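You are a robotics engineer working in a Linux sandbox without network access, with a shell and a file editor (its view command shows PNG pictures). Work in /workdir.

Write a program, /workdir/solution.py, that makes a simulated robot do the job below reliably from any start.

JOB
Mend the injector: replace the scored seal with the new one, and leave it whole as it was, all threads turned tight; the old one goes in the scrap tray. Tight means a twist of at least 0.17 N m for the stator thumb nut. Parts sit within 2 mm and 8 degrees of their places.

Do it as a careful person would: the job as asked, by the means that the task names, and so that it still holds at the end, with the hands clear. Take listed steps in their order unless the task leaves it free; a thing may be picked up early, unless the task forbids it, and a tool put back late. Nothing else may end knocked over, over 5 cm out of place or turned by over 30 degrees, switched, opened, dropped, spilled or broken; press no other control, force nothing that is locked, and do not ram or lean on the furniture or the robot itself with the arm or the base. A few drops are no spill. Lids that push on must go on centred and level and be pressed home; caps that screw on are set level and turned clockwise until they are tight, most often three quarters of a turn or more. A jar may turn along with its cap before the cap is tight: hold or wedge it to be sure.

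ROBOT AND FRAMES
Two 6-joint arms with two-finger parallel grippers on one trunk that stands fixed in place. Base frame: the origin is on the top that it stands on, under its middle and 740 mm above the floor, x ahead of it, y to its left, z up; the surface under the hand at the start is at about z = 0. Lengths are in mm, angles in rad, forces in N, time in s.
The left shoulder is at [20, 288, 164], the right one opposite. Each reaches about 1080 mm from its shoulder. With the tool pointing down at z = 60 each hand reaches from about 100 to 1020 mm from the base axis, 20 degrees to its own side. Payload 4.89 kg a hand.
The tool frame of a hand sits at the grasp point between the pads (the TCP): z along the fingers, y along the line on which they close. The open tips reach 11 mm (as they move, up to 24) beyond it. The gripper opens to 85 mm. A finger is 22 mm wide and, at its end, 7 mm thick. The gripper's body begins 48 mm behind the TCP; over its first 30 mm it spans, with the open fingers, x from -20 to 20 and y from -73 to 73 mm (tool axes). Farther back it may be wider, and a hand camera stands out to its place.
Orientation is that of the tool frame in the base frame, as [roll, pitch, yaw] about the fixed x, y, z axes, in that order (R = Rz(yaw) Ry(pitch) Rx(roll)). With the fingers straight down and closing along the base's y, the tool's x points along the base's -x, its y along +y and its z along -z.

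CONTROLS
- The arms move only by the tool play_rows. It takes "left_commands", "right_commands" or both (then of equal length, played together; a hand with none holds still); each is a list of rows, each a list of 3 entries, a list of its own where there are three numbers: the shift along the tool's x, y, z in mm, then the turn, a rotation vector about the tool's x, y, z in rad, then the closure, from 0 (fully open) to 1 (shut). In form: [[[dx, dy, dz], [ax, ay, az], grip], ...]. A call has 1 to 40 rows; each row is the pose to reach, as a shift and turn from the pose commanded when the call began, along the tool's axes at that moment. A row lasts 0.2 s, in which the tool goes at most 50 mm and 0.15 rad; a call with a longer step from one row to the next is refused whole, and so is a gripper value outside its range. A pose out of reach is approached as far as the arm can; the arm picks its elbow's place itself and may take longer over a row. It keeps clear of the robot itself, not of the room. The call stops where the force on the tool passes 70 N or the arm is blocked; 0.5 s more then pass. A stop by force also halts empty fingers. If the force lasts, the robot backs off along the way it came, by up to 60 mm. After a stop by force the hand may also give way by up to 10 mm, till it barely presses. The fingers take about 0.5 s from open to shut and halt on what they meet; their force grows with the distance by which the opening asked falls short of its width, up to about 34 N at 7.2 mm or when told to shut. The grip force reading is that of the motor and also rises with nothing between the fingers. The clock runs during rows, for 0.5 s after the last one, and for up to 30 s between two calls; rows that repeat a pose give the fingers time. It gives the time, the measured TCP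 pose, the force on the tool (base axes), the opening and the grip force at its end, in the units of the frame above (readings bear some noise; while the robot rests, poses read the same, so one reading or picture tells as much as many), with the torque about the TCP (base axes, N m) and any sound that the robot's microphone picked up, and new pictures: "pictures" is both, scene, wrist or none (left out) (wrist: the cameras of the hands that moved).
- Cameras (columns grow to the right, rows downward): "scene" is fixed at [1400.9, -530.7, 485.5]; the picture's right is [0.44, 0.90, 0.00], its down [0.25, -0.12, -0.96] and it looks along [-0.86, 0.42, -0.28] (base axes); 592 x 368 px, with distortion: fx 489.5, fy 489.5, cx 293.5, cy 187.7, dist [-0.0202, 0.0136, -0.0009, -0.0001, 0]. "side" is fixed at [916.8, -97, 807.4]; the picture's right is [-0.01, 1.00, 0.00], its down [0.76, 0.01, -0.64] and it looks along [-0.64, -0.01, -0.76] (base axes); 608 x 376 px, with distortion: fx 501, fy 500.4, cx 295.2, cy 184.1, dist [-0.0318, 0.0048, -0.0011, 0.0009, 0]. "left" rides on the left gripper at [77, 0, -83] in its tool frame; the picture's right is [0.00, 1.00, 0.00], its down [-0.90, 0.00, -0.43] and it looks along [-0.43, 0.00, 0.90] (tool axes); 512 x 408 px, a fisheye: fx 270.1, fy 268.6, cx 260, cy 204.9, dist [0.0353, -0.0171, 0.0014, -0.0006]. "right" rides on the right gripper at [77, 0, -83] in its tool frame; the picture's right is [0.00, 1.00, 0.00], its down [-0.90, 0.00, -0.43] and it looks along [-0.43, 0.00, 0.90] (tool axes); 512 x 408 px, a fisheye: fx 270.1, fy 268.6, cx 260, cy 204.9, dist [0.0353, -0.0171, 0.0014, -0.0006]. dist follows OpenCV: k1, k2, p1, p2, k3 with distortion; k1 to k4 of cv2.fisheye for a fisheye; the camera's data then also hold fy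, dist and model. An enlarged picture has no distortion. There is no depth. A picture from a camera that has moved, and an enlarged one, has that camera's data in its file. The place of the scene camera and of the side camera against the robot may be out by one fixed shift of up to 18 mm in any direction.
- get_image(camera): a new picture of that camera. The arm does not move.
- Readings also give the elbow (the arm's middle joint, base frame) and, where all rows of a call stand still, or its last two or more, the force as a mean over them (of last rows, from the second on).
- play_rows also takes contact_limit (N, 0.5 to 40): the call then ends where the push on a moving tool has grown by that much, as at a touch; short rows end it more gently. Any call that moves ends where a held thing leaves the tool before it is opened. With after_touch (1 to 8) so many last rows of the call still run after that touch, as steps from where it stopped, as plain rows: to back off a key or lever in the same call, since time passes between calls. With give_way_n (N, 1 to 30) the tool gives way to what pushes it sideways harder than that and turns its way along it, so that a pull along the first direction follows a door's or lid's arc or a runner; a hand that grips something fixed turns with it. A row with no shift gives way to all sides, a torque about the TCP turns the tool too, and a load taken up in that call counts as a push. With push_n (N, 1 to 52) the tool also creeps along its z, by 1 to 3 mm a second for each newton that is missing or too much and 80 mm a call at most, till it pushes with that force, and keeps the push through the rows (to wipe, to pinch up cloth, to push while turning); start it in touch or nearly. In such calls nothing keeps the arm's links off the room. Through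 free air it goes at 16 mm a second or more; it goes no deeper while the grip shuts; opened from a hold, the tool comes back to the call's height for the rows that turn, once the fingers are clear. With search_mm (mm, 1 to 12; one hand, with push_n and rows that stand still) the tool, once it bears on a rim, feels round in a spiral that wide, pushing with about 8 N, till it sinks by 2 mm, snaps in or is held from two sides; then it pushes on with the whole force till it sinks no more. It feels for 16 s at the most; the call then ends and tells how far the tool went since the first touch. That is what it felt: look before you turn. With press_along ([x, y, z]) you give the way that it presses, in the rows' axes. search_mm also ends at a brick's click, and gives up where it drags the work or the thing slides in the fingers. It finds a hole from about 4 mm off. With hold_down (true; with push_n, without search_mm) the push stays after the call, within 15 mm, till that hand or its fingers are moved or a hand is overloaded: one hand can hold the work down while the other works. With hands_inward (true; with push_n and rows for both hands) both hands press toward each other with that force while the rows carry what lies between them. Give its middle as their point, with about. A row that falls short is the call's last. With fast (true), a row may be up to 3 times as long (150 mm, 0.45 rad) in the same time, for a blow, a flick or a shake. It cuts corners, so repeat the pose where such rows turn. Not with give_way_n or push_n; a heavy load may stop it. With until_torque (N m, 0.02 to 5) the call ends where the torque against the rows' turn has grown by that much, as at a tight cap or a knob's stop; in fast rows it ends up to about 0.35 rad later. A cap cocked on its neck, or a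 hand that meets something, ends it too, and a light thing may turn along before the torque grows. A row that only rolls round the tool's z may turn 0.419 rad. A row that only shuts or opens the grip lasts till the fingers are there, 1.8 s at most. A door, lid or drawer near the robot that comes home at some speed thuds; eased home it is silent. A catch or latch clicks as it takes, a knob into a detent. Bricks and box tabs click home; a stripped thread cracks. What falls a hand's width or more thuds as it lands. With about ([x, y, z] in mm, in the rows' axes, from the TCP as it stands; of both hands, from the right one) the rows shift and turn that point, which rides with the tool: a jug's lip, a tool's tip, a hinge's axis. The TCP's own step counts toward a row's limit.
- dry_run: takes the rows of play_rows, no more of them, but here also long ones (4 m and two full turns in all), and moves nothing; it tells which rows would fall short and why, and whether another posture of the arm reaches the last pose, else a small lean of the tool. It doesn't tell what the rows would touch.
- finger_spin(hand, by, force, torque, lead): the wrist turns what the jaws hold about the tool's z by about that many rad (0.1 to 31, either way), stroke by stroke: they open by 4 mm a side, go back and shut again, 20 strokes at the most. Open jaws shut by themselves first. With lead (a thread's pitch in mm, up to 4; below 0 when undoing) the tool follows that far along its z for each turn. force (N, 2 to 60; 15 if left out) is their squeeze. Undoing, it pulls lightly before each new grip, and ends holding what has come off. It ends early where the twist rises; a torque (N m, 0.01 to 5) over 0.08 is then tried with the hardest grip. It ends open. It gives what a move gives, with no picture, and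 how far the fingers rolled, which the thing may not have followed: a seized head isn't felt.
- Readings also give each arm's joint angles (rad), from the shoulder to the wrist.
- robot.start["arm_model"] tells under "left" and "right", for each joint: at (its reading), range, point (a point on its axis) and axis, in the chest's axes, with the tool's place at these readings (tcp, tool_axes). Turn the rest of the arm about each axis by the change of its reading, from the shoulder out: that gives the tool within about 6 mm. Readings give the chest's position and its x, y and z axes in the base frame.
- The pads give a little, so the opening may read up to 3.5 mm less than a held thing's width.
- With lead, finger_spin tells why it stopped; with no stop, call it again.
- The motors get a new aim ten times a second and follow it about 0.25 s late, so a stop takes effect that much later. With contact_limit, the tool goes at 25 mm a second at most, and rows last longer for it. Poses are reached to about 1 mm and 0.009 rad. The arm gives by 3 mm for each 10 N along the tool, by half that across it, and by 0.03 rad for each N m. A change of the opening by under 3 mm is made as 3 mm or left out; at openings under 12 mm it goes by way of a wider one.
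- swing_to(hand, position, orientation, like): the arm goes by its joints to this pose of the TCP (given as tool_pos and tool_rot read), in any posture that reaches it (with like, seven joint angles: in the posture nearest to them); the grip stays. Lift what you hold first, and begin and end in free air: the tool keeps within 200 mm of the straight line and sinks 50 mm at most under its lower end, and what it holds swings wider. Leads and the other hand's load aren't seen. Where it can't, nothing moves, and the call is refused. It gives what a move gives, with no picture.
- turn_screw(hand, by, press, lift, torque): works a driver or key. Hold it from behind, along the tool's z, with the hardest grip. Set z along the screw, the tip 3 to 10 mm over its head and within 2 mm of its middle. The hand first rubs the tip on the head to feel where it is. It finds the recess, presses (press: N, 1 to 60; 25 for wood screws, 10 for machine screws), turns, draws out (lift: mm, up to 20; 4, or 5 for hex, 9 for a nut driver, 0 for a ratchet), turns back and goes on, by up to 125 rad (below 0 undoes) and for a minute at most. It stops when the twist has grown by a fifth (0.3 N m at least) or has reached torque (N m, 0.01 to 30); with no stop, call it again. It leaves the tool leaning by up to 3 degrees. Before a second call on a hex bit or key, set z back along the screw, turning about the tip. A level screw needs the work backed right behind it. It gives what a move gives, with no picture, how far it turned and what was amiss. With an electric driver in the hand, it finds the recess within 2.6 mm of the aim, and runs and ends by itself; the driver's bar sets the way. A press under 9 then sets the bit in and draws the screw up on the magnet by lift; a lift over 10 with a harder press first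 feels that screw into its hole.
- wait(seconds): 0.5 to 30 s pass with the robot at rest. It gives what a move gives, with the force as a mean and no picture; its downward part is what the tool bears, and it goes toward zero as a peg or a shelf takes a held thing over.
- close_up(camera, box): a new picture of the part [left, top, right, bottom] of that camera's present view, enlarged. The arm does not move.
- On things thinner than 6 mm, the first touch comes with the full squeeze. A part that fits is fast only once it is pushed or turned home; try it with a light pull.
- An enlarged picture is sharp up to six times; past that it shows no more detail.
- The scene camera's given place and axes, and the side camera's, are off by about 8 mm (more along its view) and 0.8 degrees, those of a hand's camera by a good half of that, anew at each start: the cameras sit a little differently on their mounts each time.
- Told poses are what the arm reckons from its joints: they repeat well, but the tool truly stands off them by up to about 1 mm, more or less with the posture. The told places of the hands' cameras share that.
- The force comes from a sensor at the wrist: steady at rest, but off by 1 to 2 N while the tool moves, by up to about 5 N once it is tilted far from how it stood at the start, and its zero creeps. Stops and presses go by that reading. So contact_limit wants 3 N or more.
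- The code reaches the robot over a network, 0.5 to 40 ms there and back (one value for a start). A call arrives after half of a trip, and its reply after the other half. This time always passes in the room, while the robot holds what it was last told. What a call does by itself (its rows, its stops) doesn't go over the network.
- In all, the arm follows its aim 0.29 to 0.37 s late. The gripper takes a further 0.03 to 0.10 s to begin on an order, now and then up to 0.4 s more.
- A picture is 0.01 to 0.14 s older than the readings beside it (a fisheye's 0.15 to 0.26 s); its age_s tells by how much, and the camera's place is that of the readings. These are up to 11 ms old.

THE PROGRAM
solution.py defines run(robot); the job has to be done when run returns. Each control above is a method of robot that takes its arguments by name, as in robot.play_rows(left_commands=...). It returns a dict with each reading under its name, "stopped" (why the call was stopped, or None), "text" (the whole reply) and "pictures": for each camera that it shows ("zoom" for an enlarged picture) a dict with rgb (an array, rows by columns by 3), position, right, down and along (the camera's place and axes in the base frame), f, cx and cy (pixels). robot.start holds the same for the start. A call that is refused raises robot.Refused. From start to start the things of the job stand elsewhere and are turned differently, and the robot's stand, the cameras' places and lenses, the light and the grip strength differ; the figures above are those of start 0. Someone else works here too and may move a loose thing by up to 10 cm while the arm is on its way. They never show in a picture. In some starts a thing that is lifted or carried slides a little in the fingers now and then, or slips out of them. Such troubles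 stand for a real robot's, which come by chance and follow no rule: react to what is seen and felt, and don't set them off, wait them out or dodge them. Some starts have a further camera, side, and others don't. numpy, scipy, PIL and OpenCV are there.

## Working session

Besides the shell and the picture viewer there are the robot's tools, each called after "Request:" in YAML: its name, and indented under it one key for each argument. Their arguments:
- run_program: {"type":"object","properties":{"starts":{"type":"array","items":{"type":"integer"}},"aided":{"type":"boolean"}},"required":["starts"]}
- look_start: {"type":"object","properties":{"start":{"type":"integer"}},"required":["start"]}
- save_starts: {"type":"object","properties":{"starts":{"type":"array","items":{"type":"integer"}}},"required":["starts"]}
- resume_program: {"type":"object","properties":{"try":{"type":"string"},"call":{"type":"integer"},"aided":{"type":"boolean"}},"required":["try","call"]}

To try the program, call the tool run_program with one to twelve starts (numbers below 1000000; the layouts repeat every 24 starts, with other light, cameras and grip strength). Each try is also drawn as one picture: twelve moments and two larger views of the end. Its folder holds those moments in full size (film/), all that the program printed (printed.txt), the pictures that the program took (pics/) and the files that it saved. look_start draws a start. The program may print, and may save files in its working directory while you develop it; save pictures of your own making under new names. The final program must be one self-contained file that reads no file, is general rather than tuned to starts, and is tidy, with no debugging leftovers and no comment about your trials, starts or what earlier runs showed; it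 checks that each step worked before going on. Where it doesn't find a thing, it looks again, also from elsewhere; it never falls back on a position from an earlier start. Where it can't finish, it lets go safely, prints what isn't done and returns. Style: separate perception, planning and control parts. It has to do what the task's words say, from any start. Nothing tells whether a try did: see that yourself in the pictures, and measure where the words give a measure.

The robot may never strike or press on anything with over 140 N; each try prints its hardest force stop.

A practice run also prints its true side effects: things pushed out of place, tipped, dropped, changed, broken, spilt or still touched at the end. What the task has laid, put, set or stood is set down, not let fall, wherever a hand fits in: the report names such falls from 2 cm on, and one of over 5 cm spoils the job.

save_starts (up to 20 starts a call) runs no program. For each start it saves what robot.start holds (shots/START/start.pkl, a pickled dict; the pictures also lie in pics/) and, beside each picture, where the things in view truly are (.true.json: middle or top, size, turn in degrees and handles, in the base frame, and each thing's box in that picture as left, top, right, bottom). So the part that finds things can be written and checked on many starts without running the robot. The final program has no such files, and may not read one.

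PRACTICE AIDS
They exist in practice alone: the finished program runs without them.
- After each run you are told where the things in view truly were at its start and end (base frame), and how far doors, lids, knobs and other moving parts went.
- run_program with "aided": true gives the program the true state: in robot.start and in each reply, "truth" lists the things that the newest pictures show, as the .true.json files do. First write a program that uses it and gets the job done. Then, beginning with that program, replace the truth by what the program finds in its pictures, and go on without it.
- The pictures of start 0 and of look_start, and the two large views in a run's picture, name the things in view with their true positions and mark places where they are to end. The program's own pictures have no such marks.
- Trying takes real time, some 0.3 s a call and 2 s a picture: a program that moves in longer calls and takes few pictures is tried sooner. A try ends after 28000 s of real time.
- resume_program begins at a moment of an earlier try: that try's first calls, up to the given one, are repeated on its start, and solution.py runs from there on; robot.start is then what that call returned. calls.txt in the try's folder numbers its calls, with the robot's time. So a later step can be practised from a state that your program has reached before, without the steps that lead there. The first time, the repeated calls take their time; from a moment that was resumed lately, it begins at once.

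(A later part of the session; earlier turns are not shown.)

```bash
cd /workdir && cat src/a_model.py src/e_control.py
```

```text
"""Replace the rotor seal of the injector valve.

The parts of this file, in order: dimensions and geometry, perception (pictures in, places out),
planning (places in, poses and paths out), control (poses in, robot calls out) and the job.

Lengths are in mm and angles in rad, in the base frame. A *place* is (x, y, angle) of an upright
thing. A *pose* of a hand is (x, y, z, yaw, lean): yaw is the bearing of the tool's x axis, the
camera's side, and lean turns the fingers from straight down about the line on which they close.
"""
import contextlib
import itertools
from collections import namedtuple

import cv2
import numpy as np
from scipy import ndimage
from scipy.optimize import least_squares
from scipy.spatial.transform import Rotation

# ======================================================================================
# Dimensions and geometry
# ======================================================================================

TURN = 2 * np.pi
THIRD = TURN / 3

JIG_HALF, JIG_TOP = (71.8, 57.8), 12.0
BODY_RADIUS, FACE_RADIUS, BODY_TOP = 39.0, 38.2, 62.0
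STUD_CIRCLE, STUD_RADIUS, STUD_TOP = 30.0, 3.0, 98.0
ROTOR_TOP, PIN_TOP = 67.0, 71.0
SEAL_RADIUS, SEAL_HEIGHT = 16.0, 9.0
SCORE_CIRCLES, SCORE_WIDTH = (4.8, 10.8, 12.85), 0.52
GROOVE_CIRCLE, GROOVE_WIDTH, GROOVE_SPAN = 7.96, 1.3, TURN / 6
STATOR_HEIGHT, FLANGE_HEIGHT, BOSS_RADIUS = 38.0, 22.0, 16.8
PORT_CIRCLE, PORT_RADIUS = 10.5, 2.6
NUT_RADIUS, NUT_HEIGHT, BORE_RADIUS, PITCH = 12.0, 30.0, 3.45, 1.0
STEM_RADIUS, STEM_HEIGHT = 7.0, 18.0
STATOR_TOP = BODY_TOP + STATOR_HEIGHT
NUT_FOOT = BODY_TOP + FLANGE_HEIGHT
NUT_TOP = NUT_FOOT + NUT_HEIGHT
TRAY_HALF, TRAY_FLOOR, TRAY_TOP = (65.0, 50.0), 4.0, 26.0
LEAFLET_HALF, LEAFLET_RIDGE = (210.0, 96.0), (55.0, 265.0)

SIDES = {"left": -1.0, "right": 1.0}
ARM_BASE = {"left": np.array([60.0, 420.0, 164.0]), "right": np.array([60.0, -420.0, 164.0])}
UPPER_ARM, FOREARM, WRIST_OFFSET, WRIST_LINK, TOOL_LENGTH = 425.0, 392.0, 134.0, 100.0, 242.0
ROLL_LIMIT = 2.88
FULL_OPENING, PAD_HALF_WIDTH, PAD_THICKNESS = 85.0, 11.0, 7.0
# How far the tips reach beyond the TCP: nearly open, half open and shut.
OPEN_REACH, FINGER_REACH, SHUT_REACH = 13.0, 22.6, 23.4
CAMERA_OFFSET = np.array([77.0, 0.0, -83.0])
# The camera and the box opposite it, as balls (x, y, z, radius) in the tool's frame.
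CAMERA_BALLS = [(80, y, -97, 17) for y in (-7, 7)]
BOX_BALLS = [(-39, y, z, 15) for y in (-8, 8) for z in (-109, -91)]
UP = np.array([0.0, 0.0, 1.0])


def wrap(angle, period=TURN):
    """The equivalent of the angle that is nearest to zero."""
    return (angle + period / 2) % period - period / 2


def bearing(angle):
    """Unit vectors in the plane."""
    return np.stack([np.cos(angle), np.sin(angle)], axis=-1)


def ring(centre, radius, count, phase=0.0):
    """Points evenly spaced on a circle."""
    return np.asarray(centre)[:2] + radius * bearing(phase + TURN * np.arange(count) / count)


def at_height(xy, z):
    """Points of the plane, lifted to a height."""
    xy = np.asarray(xy, float)[..., :2]
    return np.concatenate([xy, np.broadcast_to(z, xy.shape[:-1])[..., None]], axis=-1)


def turned(angle):
    """The rotation about the vertical."""
    cos, sin = np.cos(angle), np.sin(angle)
    return np.array([[cos, -sin, 0.0], [sin, cos, 0.0], [0.0, 0.0, 1.0]])


def placed(points, place):
    """Points of a thing's own frame, in the base frame."""
    return np.asarray(points, float) @ turned(place[2]).T + at_height(place, 0.0)


def grid(centre, half, step):
    """A square grid of points in the plane, indexed by row (y) and column (x)."""
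    ticks = step * np.arange(-round(half / step), round(half / step) + 1)
    return np.stack(np.meshgrid(centre[0] + ticks, centre[1] + ticks), axis=-1)


def stud_angle(injector, index=0):
    """The bearing of a stud from the injector's axis."""
    return injector[2] + TURN / 4 + index * THIRD


def tool_axes(pose):
    """The tool's axes, as columns, for one pose or many."""
    pose = np.asarray(pose, float)
    ahead = at_height(bearing(pose[..., 3]), 0.0)
    cos, sin = np.cos(pose[..., 4:5]), np.sin(pose[..., 4:5])
    return np.stack([cos * ahead - sin * UP, np.cross(ahead, UP), -sin * ahead - cos * UP], -1)


def other_side(side):
    return "right" if side == "left" else "left"


def heading_of(side, wrist):
    """The bearing of the arm's plane when its wrist stands over a point."""
    away = np.asarray(wrist)[..., :2] - ARM_BASE[side][:2]
    distance = np.maximum(np.linalg.norm(away, axis=-1), WRIST_OFFSET)
    offset = SIDES[side] * np.arcsin(WRIST_OFFSET / distance)
    return np.arctan2(away[..., 1], away[..., 0]) - offset


def middle_yaw(side, xy):
    """The yaw in the middle of the wrist's range, for fingers that point down at xy."""
    return heading_of(side, xy) + np.pi


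def pose_of(side, stance):
    """The pose for a stance: heading, slopes of upper arm and forearm, yaw from heading, lean."""
    heading, upper, fore, twist, lean = stance
    ahead, aside, _ = turned(heading).T
    pose = np.array([0.0, 0.0, 0.0, heading + np.pi + twist, lean])
    fingers = tool_axes(pose)[:, 2]
    link = np.cross(fingers, aside)
    out, rise = UPPER_ARM * bearing(upper) + FOREARM * bearing(fore)
    pose[:3] = (ARM_BASE[side] + out * ahead + rise * UP + SIDES[side] * WRIST_OFFSET * aside
                + WRIST_LINK * link / np.linalg.norm(link) + TOOL_LENGTH * fingers)
    return pose


class Posture:
    """The arm, elbow up, at each of a number of poses."""

    def __init__(self, side, poses):
        poses = np.atleast_2d(poses)
        self.tcp, self.axes = poses[:, :3], tool_axes(poses)
        base, fingers = ARM_BASE[side], self.axes[..., 2]
        wrist = self.tcp - TOOL_LENGTH * fingers
        heading = heading_of(side, wrist)
        ahead = at_height(bearing(heading), 0.0)
        link = np.cross(fingers, np.cross(UP, ahead))
        off_axis = np.linalg.norm(link, axis=-1)
        link /= off_axis[:, None] + 1e-9
        bend = wrist - WRIST_LINK * link
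        out, rise = np.sum((bend - base) * ahead, axis=-1), bend[:, 2] - base[2]
        span = np.hypot(out, rise)
        spread = (UPPER_ARM ** 2 + span ** 2 - FOREARM ** 2) / (2 * UPPER_ARM * span)
        slope = (np.arctan2(rise, out) + np.arccos(np.clip(spread, -1, 1)))[:, None]
        elbow = base + UPPER_ARM * (np.cos(slope) * ahead + np.sin(slope) * UP)

        roll = np.arctan2(-np.sum(link * self.axes[..., 1], -1),
                          -np.sum(link * self.axes[..., 0], -1))
        wound = poses[:, 3] - heading - np.pi
        self.roll = wound + wrap(roll - wound)
        fore = np.arctan2((bend - elbow)[:, 2], np.sum((bend - elbow) * ahead, axis=-1))
        self.stance = np.stack([heading, slope[:, 0], fore, wound, poses[:, 4]], axis=-1)
        self.reachable = ((span > 130) & (span < 800) & (off_axis > 0.3) & (slope[:, 0] < 2.7)
                          & (np.linalg.norm((wrist - base)[:, :2], axis=-1) > 175))

        aside = SIDES[side] * np.cross(UP, ahead)
        shoulder = np.broadcast_to(base, elbow.shape)
        self.links = [  # as capsules: one end, the other end, radius
            (shoulder - 130 * UP, shoulder + 20 * UP, 66),
            (shoulder + 38 * aside, shoulder + 158 * aside, 60),
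            (shoulder + 138 * aside, elbow + 138 * aside, 50),
            (elbow + 147 * aside, elbow + 27 * aside, 55),
            (elbow + 7 * aside, bend - 127 * aside, 40),
            (bend - 147 * aside, bend, 42),
            (bend - 10 * link, wrist + 10 * link, 42),
            (wrist - 20 * fingers, self.tcp - 88 * fingers, 40)]

    def arm_balls(self):
        """Balls that fill the links: centres, radii and the link of each."""
        counts = (3, 4, 9, 3, 10, 4, 4, 5)
        centres = [np.linspace(a, b, n, axis=1) for (a, b, _), n in zip(self.links, counts)]
        link = np.repeat(np.arange(len(counts)), counts)
        return np.concatenate(centres, axis=1), np.array([r for *_, r in self.links])[link], link

    def hand_balls(self, opening, load=()):
        """Balls that fill the hand, its camera first, and a load: centres and radii."""
        finger = [(0, opening / 2 + 6, -10, 13), (0, opening / 2 + 14, -32, 17),
                  (0, 0.3 * opening + 28, -60, 21)]
        finger += itertools.product(np.linspace(-PAD_HALF_WIDTH, PAD_HALF_WIDTH, 5),
                                    opening / 2 + np.linspace(0, PAD_THICKNESS, 3),
                                    (FINGER_REACH, 8), (0,))
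        fingers = [(x, way * y, z, radius) for x, y, z, radius in finger for way in (-1, 1)]
        balls = np.array([*CAMERA_BALLS, *BOX_BALLS, *fingers, *load], float)
        return self.tcp[:, None] + balls[:, :3] @ self.axes.transpose(0, 2, 1), balls[:, 3]


# ======================================================================================
# Control
# ======================================================================================

MAX_ROWS, ROLL_STEP = 40, 0.415
SIDE_GIVE = 0.12    # mm for each newton


class Mishap(Exception):
    """A step didn't go as meant; it may be tried again."""


class Hand:
    """One arm with its gripper and its camera."""

    def __init__(self, robot, side):
        self.robot, self.side, self.reply = robot, side, robot.start
        self.opening = FULL_OPENING
        self.mount, self.table = np.zeros(6), None
        self.lens = robot.start["pictures"][side]
        self.lens_tool = self.pose[:3], self.axes
        self.aim, self.aim_axes = self.pose, self.axes

    def _told(self, name):
        return np.array(self.reply[f"{self.side}_{name}"], float)

    @property
    def axes(self):
        return Rotation.from_euler("xyz", self._told("tool_rot")).as_matrix()

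    @property
    def pose(self):
        axes = self.axes
        pose = np.r_[self._told("tool_pos"), np.arctan2(axes[0, 1], -axes[1, 1]),
                     np.arctan2(-axes[2, 0], -axes[2, 2])]
        roll = -SIDES[self.side] * self._told("joint angles")[-1]
        pose[3] += TURN * np.round((roll - Posture(self.side, pose).roll[0]) / TURN)
        return pose

    @property
    def width(self):
        return float(self._told("grip_width"))

    @property
    def holds(self):
        """Whether the fingers are squeezing something."""
        return self.width > self.opening + 2.5

    def _commands(self, rows):
        return {f"{self.side}_commands": [
            [[float(v) for v in shift], [float(v) for v in turn],
             max(float(1 - opening / FULL_OPENING), 0.0)]
            for shift, turn, opening in rows]}

    def _rows(self, poses):
        """A row for each pose, with turns that run on past half a turn."""
        rows, turn, to_tool = [], np.zeros(3), self.aim_axes.T
        for pose in poses:
            short = Rotation.from_matrix(to_tool @ tool_axes(pose)).as_rotvec()
            long = short * (1 - TURN / max(np.linalg.norm(short), 1e-9))
            turn = short if np.linalg.norm(short - turn) <= np.linalg.norm(long - turn) else long
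            rows.append((to_tool @ (pose[:3] - self.aim[:3]), turn, self.opening))
        return rows

    def _play(self, rows, **options):
        """Plays rows of (shift, turn, opening); gives the reason if the call was stopped."""
        self.reply = self.robot.play_rows(**self._commands(rows), **options)
        return self.reply["stopped"]

    def _follow(self, poses, **options):
        """Goes through poses, a row for each; gives the reason if it was stopped."""
        while len(poses):
            near = [abs(pose[3] - self.aim[3]) < 2.0 for pose in poses[:MAX_ROWS]]
            count = (near + [False]).index(False)
            batch, poses = poses[:count], poses[count:]
            stopped = self._play(self._rows(batch), **options)
            self.aim, self.aim_axes = np.array(batch[-1]), tool_axes(batch[-1])
            if stopped and "on the row's line" in stopped:
                self.aim[2] = self.pose[2]
            elif stopped:
                self.aim, self.aim_axes = self.pose, self.axes
            if stopped:
                return stopped
        return None

    def move(self, *corners, opening=None):
        """Goes through free air along straight lines, and comes to rest."""
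        self.opening = self.opening if opening is None else opening
        poses = densify([self.aim, *corners], 36.0, 0.12)
        eased = [(self.aim + poses[0]) / 2, *poses, poses[-1]]
        stopped = self._follow(eased)
        error = self.pose - corners[-1]
        if stopped or np.linalg.norm(error[:3]) > 6 or np.linalg.norm(error[3:]) > 0.06:
            self.aim, self.aim_axes = self.pose, self.axes
            raise Mishap(f"the {self.side} hand didn't get there: {stopped or 'it fell short'}")

    def settle(self, pose):
        """Goes to a nearby pose as exactly as the arm can."""
        self.move(pose)
        for _ in range(2):
            error = (self.pose - pose)[:2]
            if np.linalg.norm(error) < 0.5:
                break
            self.aim[:2] += 0.7 * error
            self.move(pose)

    def feel(self, height, force, step=2.0):
        """Goes straight up or down to a height; tells whether a push of that force stopped it."""
        goal = np.r_[self.aim[:2], height, self.aim[3:]]
        stopped = self._follow(densify([self.aim, goal], step), contact_limit=force)
        if stopped and "on the row's line" not in stopped:
            raise Mishap(stopped)
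        return bool(stopped)

    def strain(self, height, aside=(0.0, 0.0)):
        """Aims up or down at a height, against whatever resists."""
        goal = np.r_[self.aim[:2] + aside, height, self.aim[3:]]
        stopped = self._follow([*densify([self.aim, goal], 1.5), goal, goal])
        if stopped:
            raise Mishap(stopped)

    def press(self, force):
        """Pushes down with a force, giving way to the sides, and eases off again."""
        for _ in range(10):
            push = self._told("ft_force")
            if push[2] > force:
                break
            self.strain(self.aim[2] - 3, SIDE_GIVE * push[:2] * (np.linalg.norm(push[:2]) > 3))
        self.strain(self.pose[2])

    def jaws(self, opening):
        self.opening = opening
        self._play([(np.zeros(3), np.zeros(3), opening)])

    def wind(self, *stages, step=ROLL_STEP, torque=None):
        """Works about the fingers' axis in one call; tells whether the torque stopped it.

        Each stage is ("jaws", opening), ("roll", yaw) or ("rise", distance).
        """
        rows, yaw, rise = [], self.aim[3], 0.0
        for action, value in stages:
            yaws = [yaw]
            if action == "jaws":
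                self.opening = value
            elif action == "rise":
                rise += value
            else:
                yaws = [*np.linspace(yaw, value, int(abs(value - yaw) / step) + 2)[1:], value]
                yaw = value
            rows += [((0, 0, -rise), (0, 0, self.aim[3] - y), self.opening) for y in yaws]
        stopped = self._play(rows, **({"until_torque": torque} if torque else {}))
        if stopped:
            self.aim, self.aim_axes = self.pose, self.axes
            if "torque grew" not in stopped:
                raise Mishap(stopped)
        else:
            self.aim_axes = self.aim_axes @ turned(self.aim[3] - yaw)
            self.aim = np.r_[self.aim[:2], self.aim[2] + rise, yaw, self.aim[4]]
        return bool(stopped)

    def can_reach(self, corners):
        """Whether the robot itself finds a path within its reach."""
        poses = densify([self.aim, *corners], 60.0, 0.4)
        poses = poses[np.linspace(0, len(poses) - 1, min(len(poses), MAX_ROWS)).astype(int)]
        return "fall short" not in self.robot.dry_run(**self._commands(self._rows(poses)))["text"]

    def wide_view(self):
        shot = self.robot.get_image(camera=self.side)["pictures"][self.side]
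        picture = Picture(shot, self.mount, self.table)
        self.table = picture.table
        return picture

    def close_view(self, target, radius):
        """An enlarged picture of what lies within a radius of a point."""
        then_tcp, then_axes = self.lens_tool
        points = np.asarray(target) + circle(radius, 0.0)
        points = (points - self.pose[:3]) @ self.axes @ then_axes.T + then_tcp
        pixels = Picture(self.lens, self.mount, self.table).project(points)
        size = np.array(self.lens["rgb"].shape[1::-1])
        half = np.clip(np.ptp(pixels, axis=0).max() / 2, 43, size.min() / 2)
        centre = np.clip((pixels.min(axis=0) + pixels.max(axis=0)) / 2, half, size - half)
        box = [int(v) for v in (*(centre - half), *(centre + half))]
        shot = self.robot.close_up(camera=self.side, box=box)["pictures"]["zoom"]
        return Picture(shot, self.mount, self.table)
```

```bash
cd /workdir && cat src/b_perception.py
```

```text
# ======================================================================================
# Perception
# ======================================================================================

WORK_CENTRE, WORK_HALF = (240.0, 0.0), 560.0
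NEIGHBOURS = np.array([d for d in itertools.product((-1.0, 0.0, 1.0), repeat=3) if any(d)])
DIRECTIONS = NEIGHBOURS / np.linalg.norm(NEIGHBOURS, axis=1, keepdims=True)


class Picture:
    """A picture with its camera. Its colours are taken relative to the table's.

    mount corrects the camera's told place (3 shifts in mm, 3 turns in mrad, in its own axes);
    table is the table's colour in this camera, and is taken from the picture if left out.
    """

    def __init__(self, shot, mount=np.zeros(6), table=None):
        self.shot = shot
        self.set_mount(mount)
        rgb = cv2.GaussianBlur(shot["rgb"].astype(np.float32), (0, 0), 0.8)
        log = np.log(rgb + 6)
        colour = np.dstack([log[..., 0] - log[..., 2], log[..., 0] - log[..., 1], log.mean(2)])
        self.table = self._table_colour(colour) if table is None else table
        warm, red, light = np.moveaxis(colour - self.table, -1, 0)
        hue = red / np.maximum(warm, 0.1)
        yellow = cv2.GaussianBlur(warm - 2 * red, (0, 0), 1.2)
        planes = {
            "bright": (rgb[..., 0] + 1) / 256,
            "light": log[..., 0],
            "relief": np.clip(25 * (log - cv2.GaussianBlur(log, (0, 0), 3))[..., 0], -1, 1),
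            "warm": warm,
            "table": (np.abs(warm) < 0.085) & (np.abs(yellow) < 0.04) & (light > -0.75),
            "blue": (warm < -0.17) & (yellow < 0.05),
            "grey": (warm > 0.07) & (warm < 0.3) & (yellow < 0.025) & (light > -0.3),
            "cream": (warm > 0.13) & (warm < 0.42) & (yellow > 0.03) & (light > -0.6),
            "tan": (warm > 0.42) & (warm < 1.0) & (hue > 0.27) & (hue < 0.42),
            "yellowish": (warm > 0.3) & (yellow > 0.06),
            "brass": (warm > 0.8) & (hue < 0.3),
            "brown": (warm > 0.42) & (hue > 0.42) & (hue < 0.65),
            "red": (warm > 0.5) & (hue > 0.7)}
        self.planes = {name: plane.astype(np.float32) for name, plane in planes.items()}

    def set_mount(self, mount):
        told = np.stack([self.shot[name] for name in ("right", "down", "along")], axis=1)
        self.position = self.shot["position"] + told @ mount[:3]
        self.axes = told @ Rotation.from_rotvec(mount[3:] / 1000).as_matrix()

    def _table_colour(self, colour):
        """The table is the bluest colour that covers much of the work area."""
        seen = self.read(colour, at_height(grid(WORK_CENTRE, 280, 8), 0.0)).reshape(-1, 3)
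        seen = seen[seen[:, 2] > 4.0]
        levels = np.arange(-0.5, 0.2, 0.01)
        counts = np.array([np.sum(np.abs(seen[:, 0] - level) < 0.03) for level in levels])
        level = levels[np.argmax(counts > 0.3 * counts.max())]
        for _ in range(5):
            table = np.median(seen[np.abs(seen[:, 0] - level) < 0.05], axis=0)
            level = table[0]
        return table

    def project(self, points):
        """Pixel places (column, row) of points in space."""
        shot, local = self.shot, (np.asarray(points, float) - self.position) @ self.axes
        aside = np.hypot(local[..., 0], local[..., 1]) + 1e-9
        if shot.get("model") == "fisheye":
            angle = np.arctan2(aside, local[..., 2])
            radius = angle * np.polyval([*shot["dist"][::-1], 1.0], np.minimum(angle, 1.3) ** 2)
        else:
            radius = aside / np.maximum(local[..., 2], 1.0)
        focal = np.array([shot["f"], shot.get("fy", shot["f"])])
        return local[..., :2] * (radius / aside)[..., None] * focal + [shot["cx"], shot["cy"]]

    def read(self, plane, points):
        """A plane's values where points in space appear; 0 outside the picture."""
        image = self.planes[plane] if isinstance(plane, str) else plane
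        pixels = self.project(points).astype(np.float32)
        count = pixels.size // 2
        block = np.resize(pixels, (count // 1024 + 1, 1024, 2))
        values = cv2.remap(image, block, None, cv2.INTER_LINEAR).reshape((-1,) + image.shape[2:])
        return values[:count].reshape(pixels.shape[:-1] + image.shape[2:])

    def covered_by(self, centres, radii):
        """The mask of the pixels that some balls cover."""
        mask = np.zeros(self.shot["rgb"].shape[:2], np.uint8)
        for centre, radius in zip(centres, radii):
            if (centre - self.position) @ self.axes[:, 2] > radius:
                outline = self.project(centre + radius * DIRECTIONS).astype(np.int32)
                cv2.fillConvexPoly(mask, cv2.convexHull(outline), 1)
        return mask > 0


# ---- Templates: terms of (plane, points in the thing's frame, weight); the first gives seeds.

def disc(radius, z, centre=(0.0, 0.0)):
    return at_height(np.vstack([ring(centre, radius, 8), ring(centre, radius / 2, 4)]), z)


def circle(radius, z, count=16, phase=0.0):
    return at_height(ring((0.0, 0.0), radius, count, phase), z)


def border(half, grow, z, count=6):
    """Points along the four sides of a rectangle that is grown by a margin."""
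    x, y = np.add(half, grow)
    corners = [(x, -y), (x, y), (-x, y), (-x, -y), (x, -y)]
    sides = [np.linspace(a, b, 2 * count + 1)[1::2] for a, b in zip(corners, corners[1:])]
    return at_height(np.vstack(sides), z)


STUDS = ring((0.0, 0.0), STUD_CIRCLE, 3, TURN / 4)
PORTS = ring((0.0, 0.0), PORT_CIRCLE, 6)
GROOVE_ANGLES = (THIRD * np.arange(3)[:, None] - TURN / 4 + np.linspace(-0.45, 0.45, 9)).ravel()

JIG_LOOK = [("blue", border(JIG_HALF, -8, JIG_TOP), 0.8), ("grey", disc(30, BODY_TOP), 0.1),
            ("blue", border(JIG_HALF, 10, JIG_TOP), -0.8), ("table", border(JIG_HALF, 14, 0), 0.1)]
INJECTOR_LOOK = [("brass", np.vstack([disc(8, NUT_TOP - 5, stud) for stud in STUDS]), 1.0),
                 ("brass", at_height(-STUDS, NUT_TOP), -0.3)] + JIG_LOOK
TRAY_LOOK = [("red", border(TRAY_HALF, -5, TRAY_TOP), 0.6), ("red", disc(30, TRAY_TOP), 0.4),
             ("red", border(TRAY_HALF, 5, TRAY_TOP), -0.3), ("red", border(TRAY_HALF, 3, 0), -0.3),
             ("red", border(TRAY_HALF, -8, 0), 0.3)]
STATOR_LOOK = [("relief", circle(BODY_RADIUS - 3, FLANGE_HEIGHT, 24), 0.28),
               ("relief", circle(BODY_RADIUS + 3, FLANGE_HEIGHT, 24), -0.28),
               ("relief", circle(PORT_CIRCLE, STATOR_HEIGHT, 24), -0.12),
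               ("relief", circle(2, STATOR_HEIGHT, 4), 0.12)]


def small_thing_look(plane, radius, z):
    """A patch of one colour on the table."""
    return [(plane, disc(0.7 * radius, z), 0.6), (plane, circle(radius + 14, z), -0.4),
            ("table", circle(radius + 18, z), 0.4)]


def score(picture, template, places):
    """How well a template fits at each place."""
    cos, sin = np.cos(places[:, 2:]), np.sin(places[:, 2:])
    total = 0.0
    for plane, points, weight in template:
        x, y, z = points.T
        xy = np.stack([places[:, :1] + cos * x - sin * y, places[:, 1:2] + sin * x + cos * y], -1)
        total = total + weight * picture.read(plane, at_height(xy, z)).mean(axis=1)
    return total


def places_around(place, reach, step, turns=(0.0,)):
    points = grid(place, reach, step).reshape(-1, 2)
    return np.vstack([at_height(points, place[2] + turn) for turn in turns])


def best_place(picture, template, places):
    scores = score(picture, template, places)
    return scores.max(), places[scores.argmax()]


def find_all(picture, template, period=0.0):
    """Where in the work area a template fits, as (score, place), best first.

    period is the turn after which the template repeats itself; 0 for a round one.
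    """
    plane, points, _ = template[0]
    size = np.linalg.norm(points[:, :2], axis=1).max()
    area = grid(WORK_CENTRE, WORK_HALF, 4)
    if plane == "relief":   # a thing without a colour of its own has to be tried everywhere
        hints = score(picture, template, at_height(area, 0).reshape(-1, 3)).reshape(area.shape[:2])
    else:
        hints = picture.read(plane, at_height(area, points[0, 2]))
        hints = ndimage.gaussian_filter(hints, size / 5)
    peaks = (hints == ndimage.maximum_filter(hints, 9)) & (hints > 0.08)
    turns = np.arange(0, period, 0.2) if period else [0.0]
    nudges = np.linspace(-0.12, 0.12, 7) if period else [0.0]
    found = []
    for seed in area[peaks][np.argsort(-hints[peaks])][:30]:
        places = places_around([*seed, 0.0], 0.6 * size, size / 6, turns)
        _, place = best_place(picture, template, places)
        places = places_around(place, max(size / 6, 6), 1.5, nudges)
        scores = score(picture, template, places)
        found.append((scores.max(), places[scores > scores.max() - 0.02].mean(axis=0)))
    return sorted(found, key=lambda hit: -hit[0])


def climb(merit, point, moves):
    """A peak of a function, as (value, point), by moves that get smaller and smaller."""
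    best = merit(point)
    for scale in (1, 1 / 2, 1 / 4, 1 / 8):
        for _ in range(10):
            values = [merit(point + scale * move) for move in moves]
            if max(values) <= best:
                break
            best, point = max(values), point + scale * moves[np.argmax(values)]
    return best, point


def find_leaflet(views, injector, known=None):
    """The place of the leaflet that stands facing the injector, or None.

    views are pairs of a picture and the mask of the robot in it. A known place is kept unless
    they show that the leaflet has been pushed.
    """
    (x, y), (ridge, top) = LEAFLET_HALF, LEAFLET_RIDGE
    panel = np.array([(-x, -y, 0), (x, -y, 0), (x, ridge, top), (-x, ridge, top)])
    foot = np.array([(-x, -y, 0), (x, -y, 0), (x, y, 0), (-x, y, 0)])
    faces = [np.vstack(np.linspace(face, np.roll(face, -1, 0), 6, endpoint=False, axis=1))
             for face in (panel, foot)]
    votes = []
    for picture, robot in views:
        planes = picture.planes
        vote = planes["cream"] - 1.5 * planes["table"] - 0.3 * planes["grey"]
        votes.append((picture, np.where(robot, np.float32(0), vote)))

    def overlap(place):
        total = 0.0
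        for picture, vote in votes:
            mask = np.zeros(vote.shape, np.uint8)
            for face in faces:
                cv2.fillPoly(mask, [picture.project(placed(face, place)).astype(np.int32)], 1)
            total += cv2.mean(vote, mask)[0] * cv2.countNonZero(mask)
        return total

    moves = NEIGHBOURS * [24, 24, 24 / x]
    if known is not None:
        pixels, place = climb(overlap, known, moves)
        return place if pixels > overlap(known) + 2500 else known
    sheet = np.vstack(np.linspace(np.linspace(panel[0], panel[1], 17)[1::2],
                                  np.linspace(panel[3], panel[2], 17)[1::2], 9)[1::2])
    places = places_around([*WORK_CENTRE, 0.0], WORK_HALF, 40, np.arange(0, TURN, TURN / 24))
    away = places[:, :2] - injector[:2]
    places = places[np.abs(wrap(np.arctan2(-away[:, 0], away[:, 1]) - places[:, 2])) < 1.2]
    scores = sum(score(picture, [(vote, sheet, 1.0)], places) for picture, vote in votes)
    results = []
    for _ in range(8):
        seed = places[scores.argmax()]
        results.append(climb(overlap, seed, moves))
        near = np.linalg.norm(places[:, :2] - seed[:2], axis=1) < 90
        scores[near & (np.abs(wrap(places[:, 2] - seed[2])) < 0.6)] = -np.inf
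    pixels, place = max(results, key=lambda result: result[0])
    return place if pixels > 1500 else None


def seal_in_tray(picture, tray):
    """Whether the old seal is seen on the tray's floor."""
    floor = [(x, y, TRAY_FLOOR + SEAL_HEIGHT) for x in range(-56, 57) for y in range(-40, 41)]
    return picture.read("brown", placed(floor, tray)).sum() > SEAL_RADIUS * SEAL_HEIGHT / 2


def bare_table(pictures, points):
    """Which points of the table's plane are seen to be bare table."""
    return np.max([p.read("table", at_height(points, 0.0)) for p in pictures], axis=0) > 0.5
```

```bash
cd /workdir && cat src/c_measure.py
```

```text
# ---- Outlines: terms of (plane, points, normals); the plane's value rises along the normal.
# A *fix* is a place, then the height of the outline's origin and its tilts about x and y.

def arcs(plane, centres, radius, z=0.0, angles=np.arange(32) * TURN / 32, outward=1):
    points = np.vstack([centre + radius * bearing(angles) for centre in np.atleast_2d(centres)])
    normals = np.resize(outward * bearing(angles), points.shape)
    return plane, at_height(points, z), at_height(normals, 0.0)


def sides(plane, half, z):
    normals = np.repeat(bearing(np.arange(4) * TURN / 4), 20, axis=0)
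    return plane, border(half, 0, z, 20), at_height(normals, 0.0)


def spots(centres, radius, z=0.0):
    """The template of dark spots."""
    return [("bright", at_height(np.vstack([ring(c, r, 8) for c in centres]), z), weight)
            for r, weight in ((0.55 * radius, -1.0), (1.6 * radius, 1.0))]


CENTRE = np.zeros((1, 2))
Marks = namedtuple("Marks", "template outline period")

BORE_MARKS = Marks(spots(CENTRE, BORE_RADIUS) + [("brass", circle(9, 0), 1.0)],
                   [arcs("bright", CENTRE, BORE_RADIUS, angles=np.arange(64) * TURN / 64)], 0.0)
PORT_MARKS = Marks(spots(PORTS, PORT_RADIUS), [arcs("bright", PORTS, PORT_RADIUS)], TURN / 6)
STATOR_MARKS = Marks(2 * PORT_MARKS.template + spots(STUDS, 3.4, FLANGE_HEIGHT - STATOR_HEIGHT),
                     PORT_MARKS.outline, THIRD)
UNDERSIDE_MARKS = Marks(
    [("bright", circle(BODY_RADIUS - 3 * way, 0, 24), way) for way in (-1, 1)] + spots(STUDS, 3.4),
    [arcs("light", CENTRE, BODY_RADIUS, outward=-1)], THIRD)
GROOVE_MARKS = Marks(
    [("bright", at_height(radius * bearing(GROOVE_ANGLES), 0.0), weight) for radius, weight in
     ((GROOVE_CIRCLE, -2.0), (GROOVE_CIRCLE - 2, 1.0), (GROOVE_CIRCLE + 2, 1.0))]
    + [("tan", circle(13, 0), 1.0)],
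    [arcs("bright", CENTRE, GROOVE_CIRCLE + way * GROOVE_WIDTH / 2, 0.0, GROOVE_ANGLES, way)
     for way in (-1, 1)]
    + [("bright", circle(GROOVE_CIRCLE + shift, 0, 3, way * GROOVE_SPAN / 2 - TURN / 4),
        way * circle(1, 0, 3, way * GROOVE_SPAN / 2)) for way in (-1, 1) for shift in (-.3, 0, .3)],
    THIRD)
BODY_MARKS = Marks(JIG_LOOK, [sides("warm", JIG_HALF, JIG_TOP),
                              arcs("light", CENTRE, FACE_RADIUS, BODY_TOP, outward=-1)], TURN / 2)
INJECTOR_MARKS = Marks(
    spots(STUDS, BORE_RADIUS, NUT_TOP) + spots(PORTS, PORT_RADIUS, STATOR_TOP)
    + [("brass", np.vstack([at_height(ring(stud, 9, 8), NUT_TOP) for stud in STUDS]), 1.0)],
    [arcs("bright", STUDS, BORE_RADIUS, NUT_TOP), arcs("bright", PORTS, PORT_RADIUS, STATOR_TOP)],
    THIRD)
SCORE_MARKS = Marks(
    [("brown", circle(radius + shift, 0), weight) for radius in SCORE_CIRCLES
     for shift, weight in ((-1, 1.0), (0, -1.0), (1, 1.0))],
    [arcs("brown", CENTRE, radius + way * SCORE_WIDTH / 2, outward=way)
     for radius in SCORE_CIRCLES for way in (-1, 1)],
    0.0)


def frame_of(fix):
    """The origin and the axes of a fix."""
    tilt = Rotation.from_rotvec([fix[4], fix[5], 0.0]).as_matrix()
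    return fix[[0, 1, 3]], tilt @ turned(fix[2])


def trace(picture, outline, fix, reach):
    """The rays (camera's axes) to the steepest edges near an outline, and which edges are clear."""
    origin, axes = frame_of(fix)
    steps = np.linspace(-reach, reach, 81)[:, None]
    seen, clear = [], []
    for plane, points, normals in outline:
        lines = (points[:, None] + steps * normals[:, None]) @ axes.T + origin
        values = picture.read(plane, lines)
        slopes = ndimage.gaussian_filter1d(values, 4, order=1, mode="nearest")
        seen.append(lines[np.arange(len(lines)), slopes.argmax(axis=1)])
        clear.append((slopes.max(axis=1) > 0.0025) & (values[:, [0, -1]] != 0).all(axis=1))
    return (np.vstack(seen) - picture.position) @ picture.axes, np.concatenate(clear)


def misfit(picture, rays, outline, fix):
    """How far the traced edges lie from the outline, in mm."""
    origin, axes = frame_of(fix)
    points, normals = (np.vstack([term[i] for term in outline]) for i in (1, 2))
    eye, rays = (picture.position - origin) @ axes, rays @ picture.axes.T @ axes
    hits = eye + rays * ((points[:, 2] - eye[2]) / rays[:, 2])[:, None]
    return np.sum((hits - points) * normals, axis=1)


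def measure(picture, marks, guess, height, reach, free=False, tolerance=0.2):
    """The fix of marks that lie within reach of a guess, and the share of their edges that fit.

    They are taken to be level and at the given height unless free.
    """
    template = [(plane, points + height * UP, weight) for plane, points, weight in marks.template]
    turns = np.arange(-0.5, 0.5, 0.1 / marks.period) * marks.period if marks.period else [0.0]
    step = min(reach / 12, 2.0 if marks.period else 0.6)
    _, place = best_place(picture, template, places_around(guess, reach, step, turns))
    _, place = best_place(picture, template, places_around(place, 2 * step, step / 3, turns))
    if marks.period:
        place[2] = guess[2] + wrap(place[2] - guess[2], marks.period)
    fix = np.array([*place, height, 0.0, 0.0])
    scale = np.array([1, 1, 0.1 * bool(marks.period)] + [free * s for s in (3, 0.1, 0.1)])
    for width in tolerance * np.array([12, 8, 5, 4]):
        rays, clear = trace(picture, marks.outline, fix, width)

        def errors(change):
            gaps = misfit(picture, rays, marks.outline, fix + scale * change)
            return np.r_[gaps[clear], 0.02 * change]

        fix = fix + scale * least_squares(errors, np.zeros(6), loss="cauchy", f_scale=width / 8).x
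    return fix, np.mean(clear & (np.abs(misfit(picture, rays, marks.outline, fix)) < tolerance))


def calibrate(sightings, marks, height):
    """The camera's mount and a thing's place, from (picture, free fix) pairs of the thing.

    Also gives how far the pictures then disagree, in mm.
    """
    traced = []
    for picture, fix in sightings:
        rays, clear = trace(picture, marks.outline, fix, 0.8)
        close = np.abs(misfit(picture, rays, marks.outline, fix)) < 0.2
        traced.append((picture, rays, clear & close))

    def errors(unknowns):
        fix, terms = np.r_[unknowns[6:], height, 0.0, 0.0], [0.1 * unknowns[:6]]
        for picture, rays, keep in traced:
            picture.set_mount(unknowns[:6])
            terms.append(misfit(picture, rays, marks.outline, fix)[keep])
        return np.concatenate(terms)

    result = least_squares(errors, np.r_[np.zeros(6), sightings[-1][1][:3]])
    return result.x[:6], result.x[6:], result.fun.std()


# ---- Silhouettes, for parts that may lie anyhow

def across(axis):
    """Two unit vectors square to an axis, as rows."""
    return np.linalg.svd(axis[None])[2][1:]


def silhouette(picture, shape, centre, axis):
    """The mask of a shape: cylinders (radius, from, to) along an axis through a centre."""
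    rim = ring((0.0, 0.0), 1.0, 20) @ across(axis)
    mask = np.zeros(picture.shot["rgb"].shape[:2], np.uint8)
    for radius, *ends in shape:
        pixels = picture.project(np.vstack([centre + end * axis + radius * rim for end in ends]))
        cv2.fillConvexPoly(mask, cv2.convexHull((8 * pixels).astype(np.int32)), 1, shift=3)
    return mask


def patches_of(picture, colour):
    """The mask of a colour, with its dull fringes and without specks, slits and holes."""
    mask = picture.planes[colour]
    fringes = picture.planes["yellowish"] * (cv2.blur(mask, (31, 31)) > 0.05)
    mask = cv2.blur(np.maximum(mask, fringes), (5, 5)) > 0.5
    return ndimage.binary_fill_holes(ndimage.binary_closing(mask, iterations=5))


def find_blob(views, near, reach):
    """The point over a patch of the bench that lies best inside all masks, or None.

    views are pairs of a picture and a mask in it.
    """
    points = np.array([at_height(grid(near, reach, 3), z) for z in range(4, 140, 3)])
    inside = np.min([picture.read(cv2.blur(mask.astype(np.float32), (65, 65)), points)
                     for picture, mask in views], axis=0)
    return points.reshape(-1, 3)[inside.argmax()] if inside.max() > 0.15 else None


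def fit_shape(views, shape, centre):
    """The centre and axis at which a shape best covers the masks, and the share of overlap."""
    size = max(np.hypot(radius, end) for radius, *ends in shape for end in ends)
    views = [(picture, (mask & picture.covered_by([centre], [size + 12])).astype(np.uint8))
             for picture, mask in views]

    def overlap(point):
        axis = point[3:] / np.linalg.norm(point[3:])
        masks = [(silhouette(picture, shape, point[:3], axis), mask) for picture, mask in views]
        return np.mean([cv2.countNonZero(a & b) / (cv2.countNonZero(a | b) + 1) for a, b in masks])

    middle = np.average([sum(ends) / 2 for _, *ends in shape], weights=[r * r for r, *_ in shape])
    seeds = sorted((np.r_[centre - middle * axis, axis] for axis in DIRECTIONS), key=overlap)
    moves = np.vstack([np.eye(6), -np.eye(6)]) * [2, 2, 3, 0.25, 0.25, 0.25]
    fit, point = max((climb(overlap, seed, moves) for seed in seeds[-5:]), key=lambda peak: peak[0])
    return point[:3], point[3:] / np.linalg.norm(point[3:]), fit


# ---- Parts

class Kind:
    """A kind of part: cylinders (radius, top) one over the other, gripped by the uppermost.

    Its centre is the middle of that cylinder. In its usual grip the TCP is at the height hold
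    over its foot, and off its axis by a shift that lets the fingers pass the studs.
    """

    def __init__(self, cylinders, hold, shift, colour, marks, look=None):
        self.cylinders, self.hold, self.shift = cylinders, hold, shift
        self.colour, self.marks = colour, marks
        radii, tops = zip(*cylinders)
        bottoms = (0.0, *tops[:-1])
        self.radius, self.height, self.width = max(radii), tops[-1], 2 * radii[-1]
        self.gape, self.centre = self.width + 10, (bottoms[-1] + tops[-1]) / 2
        self.shape = [(radius, bottom - self.centre, top - self.centre)
                      for radius, bottom, top in zip(radii, bottoms, tops)]
        self.look = look or small_thing_look(colour, self.radius, 0.7 * self.height)
        # The centre's height when it rests upright, on its side and upside down.
        self.rests = (self.centre, self.radius, self.height - self.centre)


NUT = Kind([(STEM_RADIUS, STEM_HEIGHT), (NUT_RADIUS, NUT_HEIGHT)], 42.5, 0.0, "brass", BORE_MARKS)
STATOR = Kind([(BODY_RADIUS, FLANGE_HEIGHT), (BOSS_RADIUS, STATOR_HEIGHT)], 48.0, 2.5, "grey",
              STATOR_MARKS, STATOR_LOOK)
# The stator, when it is gripped across its flange.
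FLANGE = Kind([(BODY_RADIUS, STATOR_HEIGHT)], 25.0, 0.0, "grey", UNDERSIDE_MARKS)
NEW_SEAL = Kind([(SEAL_RADIUS, SEAL_HEIGHT)], 24.4, 2.5, "tan", GROOVE_MARKS)
OLD_SEAL = Kind([(SEAL_RADIUS, SEAL_HEIGHT)], 24.4, 2.5, "brown", SCORE_MARKS)

# How a part lies that may be tipped; the axis points to its top.
Lie = namedtuple("Lie", "centre angle axis")


def lie_of(kind, fix):
    """The lie of a part whose top is at a fix."""
    top, axes = frame_of(fix)
    return Lie(top - kind.rests[2] * axes[:, 2], fix[2], axes[:, 2])


def at_rest(kind, lie):
    """The nearest way for a part to rest on the table, if it lies close to one."""
    tip = np.arccos(np.clip(lie.axis[2], -1, 1)) / (TURN / 4)
    quarters, doubt = round(tip), 0.12 if kind is NUT else 0.3
    if abs(tip - quarters) > doubt or lie.centre[2] > kind.rests[quarters] + 3:
        return lie
    level = at_height(bearing(np.arctan2(lie.axis[1], lie.axis[0])), 0.0)
    return Lie(at_height(lie.centre, kind.rests[quarters]), lie.angle, (UP, level, -UP)[quarters])


def triangulate(pictures, marks, guess, height):
    """The fix of marks near a guess, from the pictures that show them; None if none does."""
    fixes, planes, gaps, point = [], [], [], at_height(guess, height)
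    for picture in pictures:
        fix, fit = measure(picture, marks, guess, height, 8, free=True)
        if fit > 0.7:
            origin, _ = frame_of(fix)
            fixes.append(fix)
            planes.append(across(origin - picture.position))
            gaps.append(planes[-1] @ (origin - point))
    if not fixes:
        return None
    x, y, z = point + np.linalg.lstsq(np.vstack(planes), np.concatenate(gaps), rcond=0.05)[0]
    return np.r_[x, y, fixes[0][2], z, np.mean(fixes, axis=0)[4:]]


def stator_lie(pictures, near):
    """The stator's lie from the first picture that shows a face of it near a place, or None."""
    for picture in pictures:
        for top in np.linspace(STATOR_HEIGHT, STUD_TOP + STATOR_HEIGHT, 6):
            fix, fit = measure(picture, STATOR.marks, near, top, 44, free=True)
            if fit > 0.6:
                return lie_of(STATOR, fix)
        fix, fit = measure(picture, UNDERSIDE_MARKS, near, STATOR_HEIGHT, 44, free=True)
        if fit > 0.75 and -4 < fix[3] - STATOR_HEIGHT < 15:
            foot, axes = frame_of(fix)
            return Lie(foot - STATOR.centre * axes[:, 2], fix[2], -axes[:, 2])
    return None


def small_part_lie(pictures, near, kind, nuts, last_axis):
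    """The lie of a nut or seal near a place, or None.

    nuts are the centres of other nuts, which it isn't to be mistaken for. A seal on its edge is
    taken to face as it last did, and either face of the old seal counts as its top.
    """
    views = []
    for picture in pictures:
        others = picture.covered_by(nuts, [NUT_RADIUS + 4] * len(nuts))
        views.append((picture, patches_of(picture, kind.colour) & ~others))
        blob = find_blob(views, near, 45)
        if blob is None:
            return None
    centre, axis, fit = fit_shape(views, kind.shape, blob)
    if fit < 0.7:
        return None
    if abs(axis[2]) < 0.8:
        axis = axis if kind is NUT or axis @ last_axis > 0 else -axis
        return at_rest(kind, Lie(centre, near[2], axis))
    axis *= np.sign(axis[2])
    if kind is OLD_SEAL:
        return at_rest(kind, Lie(centre, near[2], axis))
    x, y, top = centre + kind.rests[2] * axis
    fix = triangulate([picture for picture, _ in views], kind.marks, np.r_[x, y, near[2]], top)
    if fix is None or abs(fix[3] - top) > 8:
        return at_rest(kind, Lie(centre, near[2], -axis))
    return lie_of(kind, fix)
```

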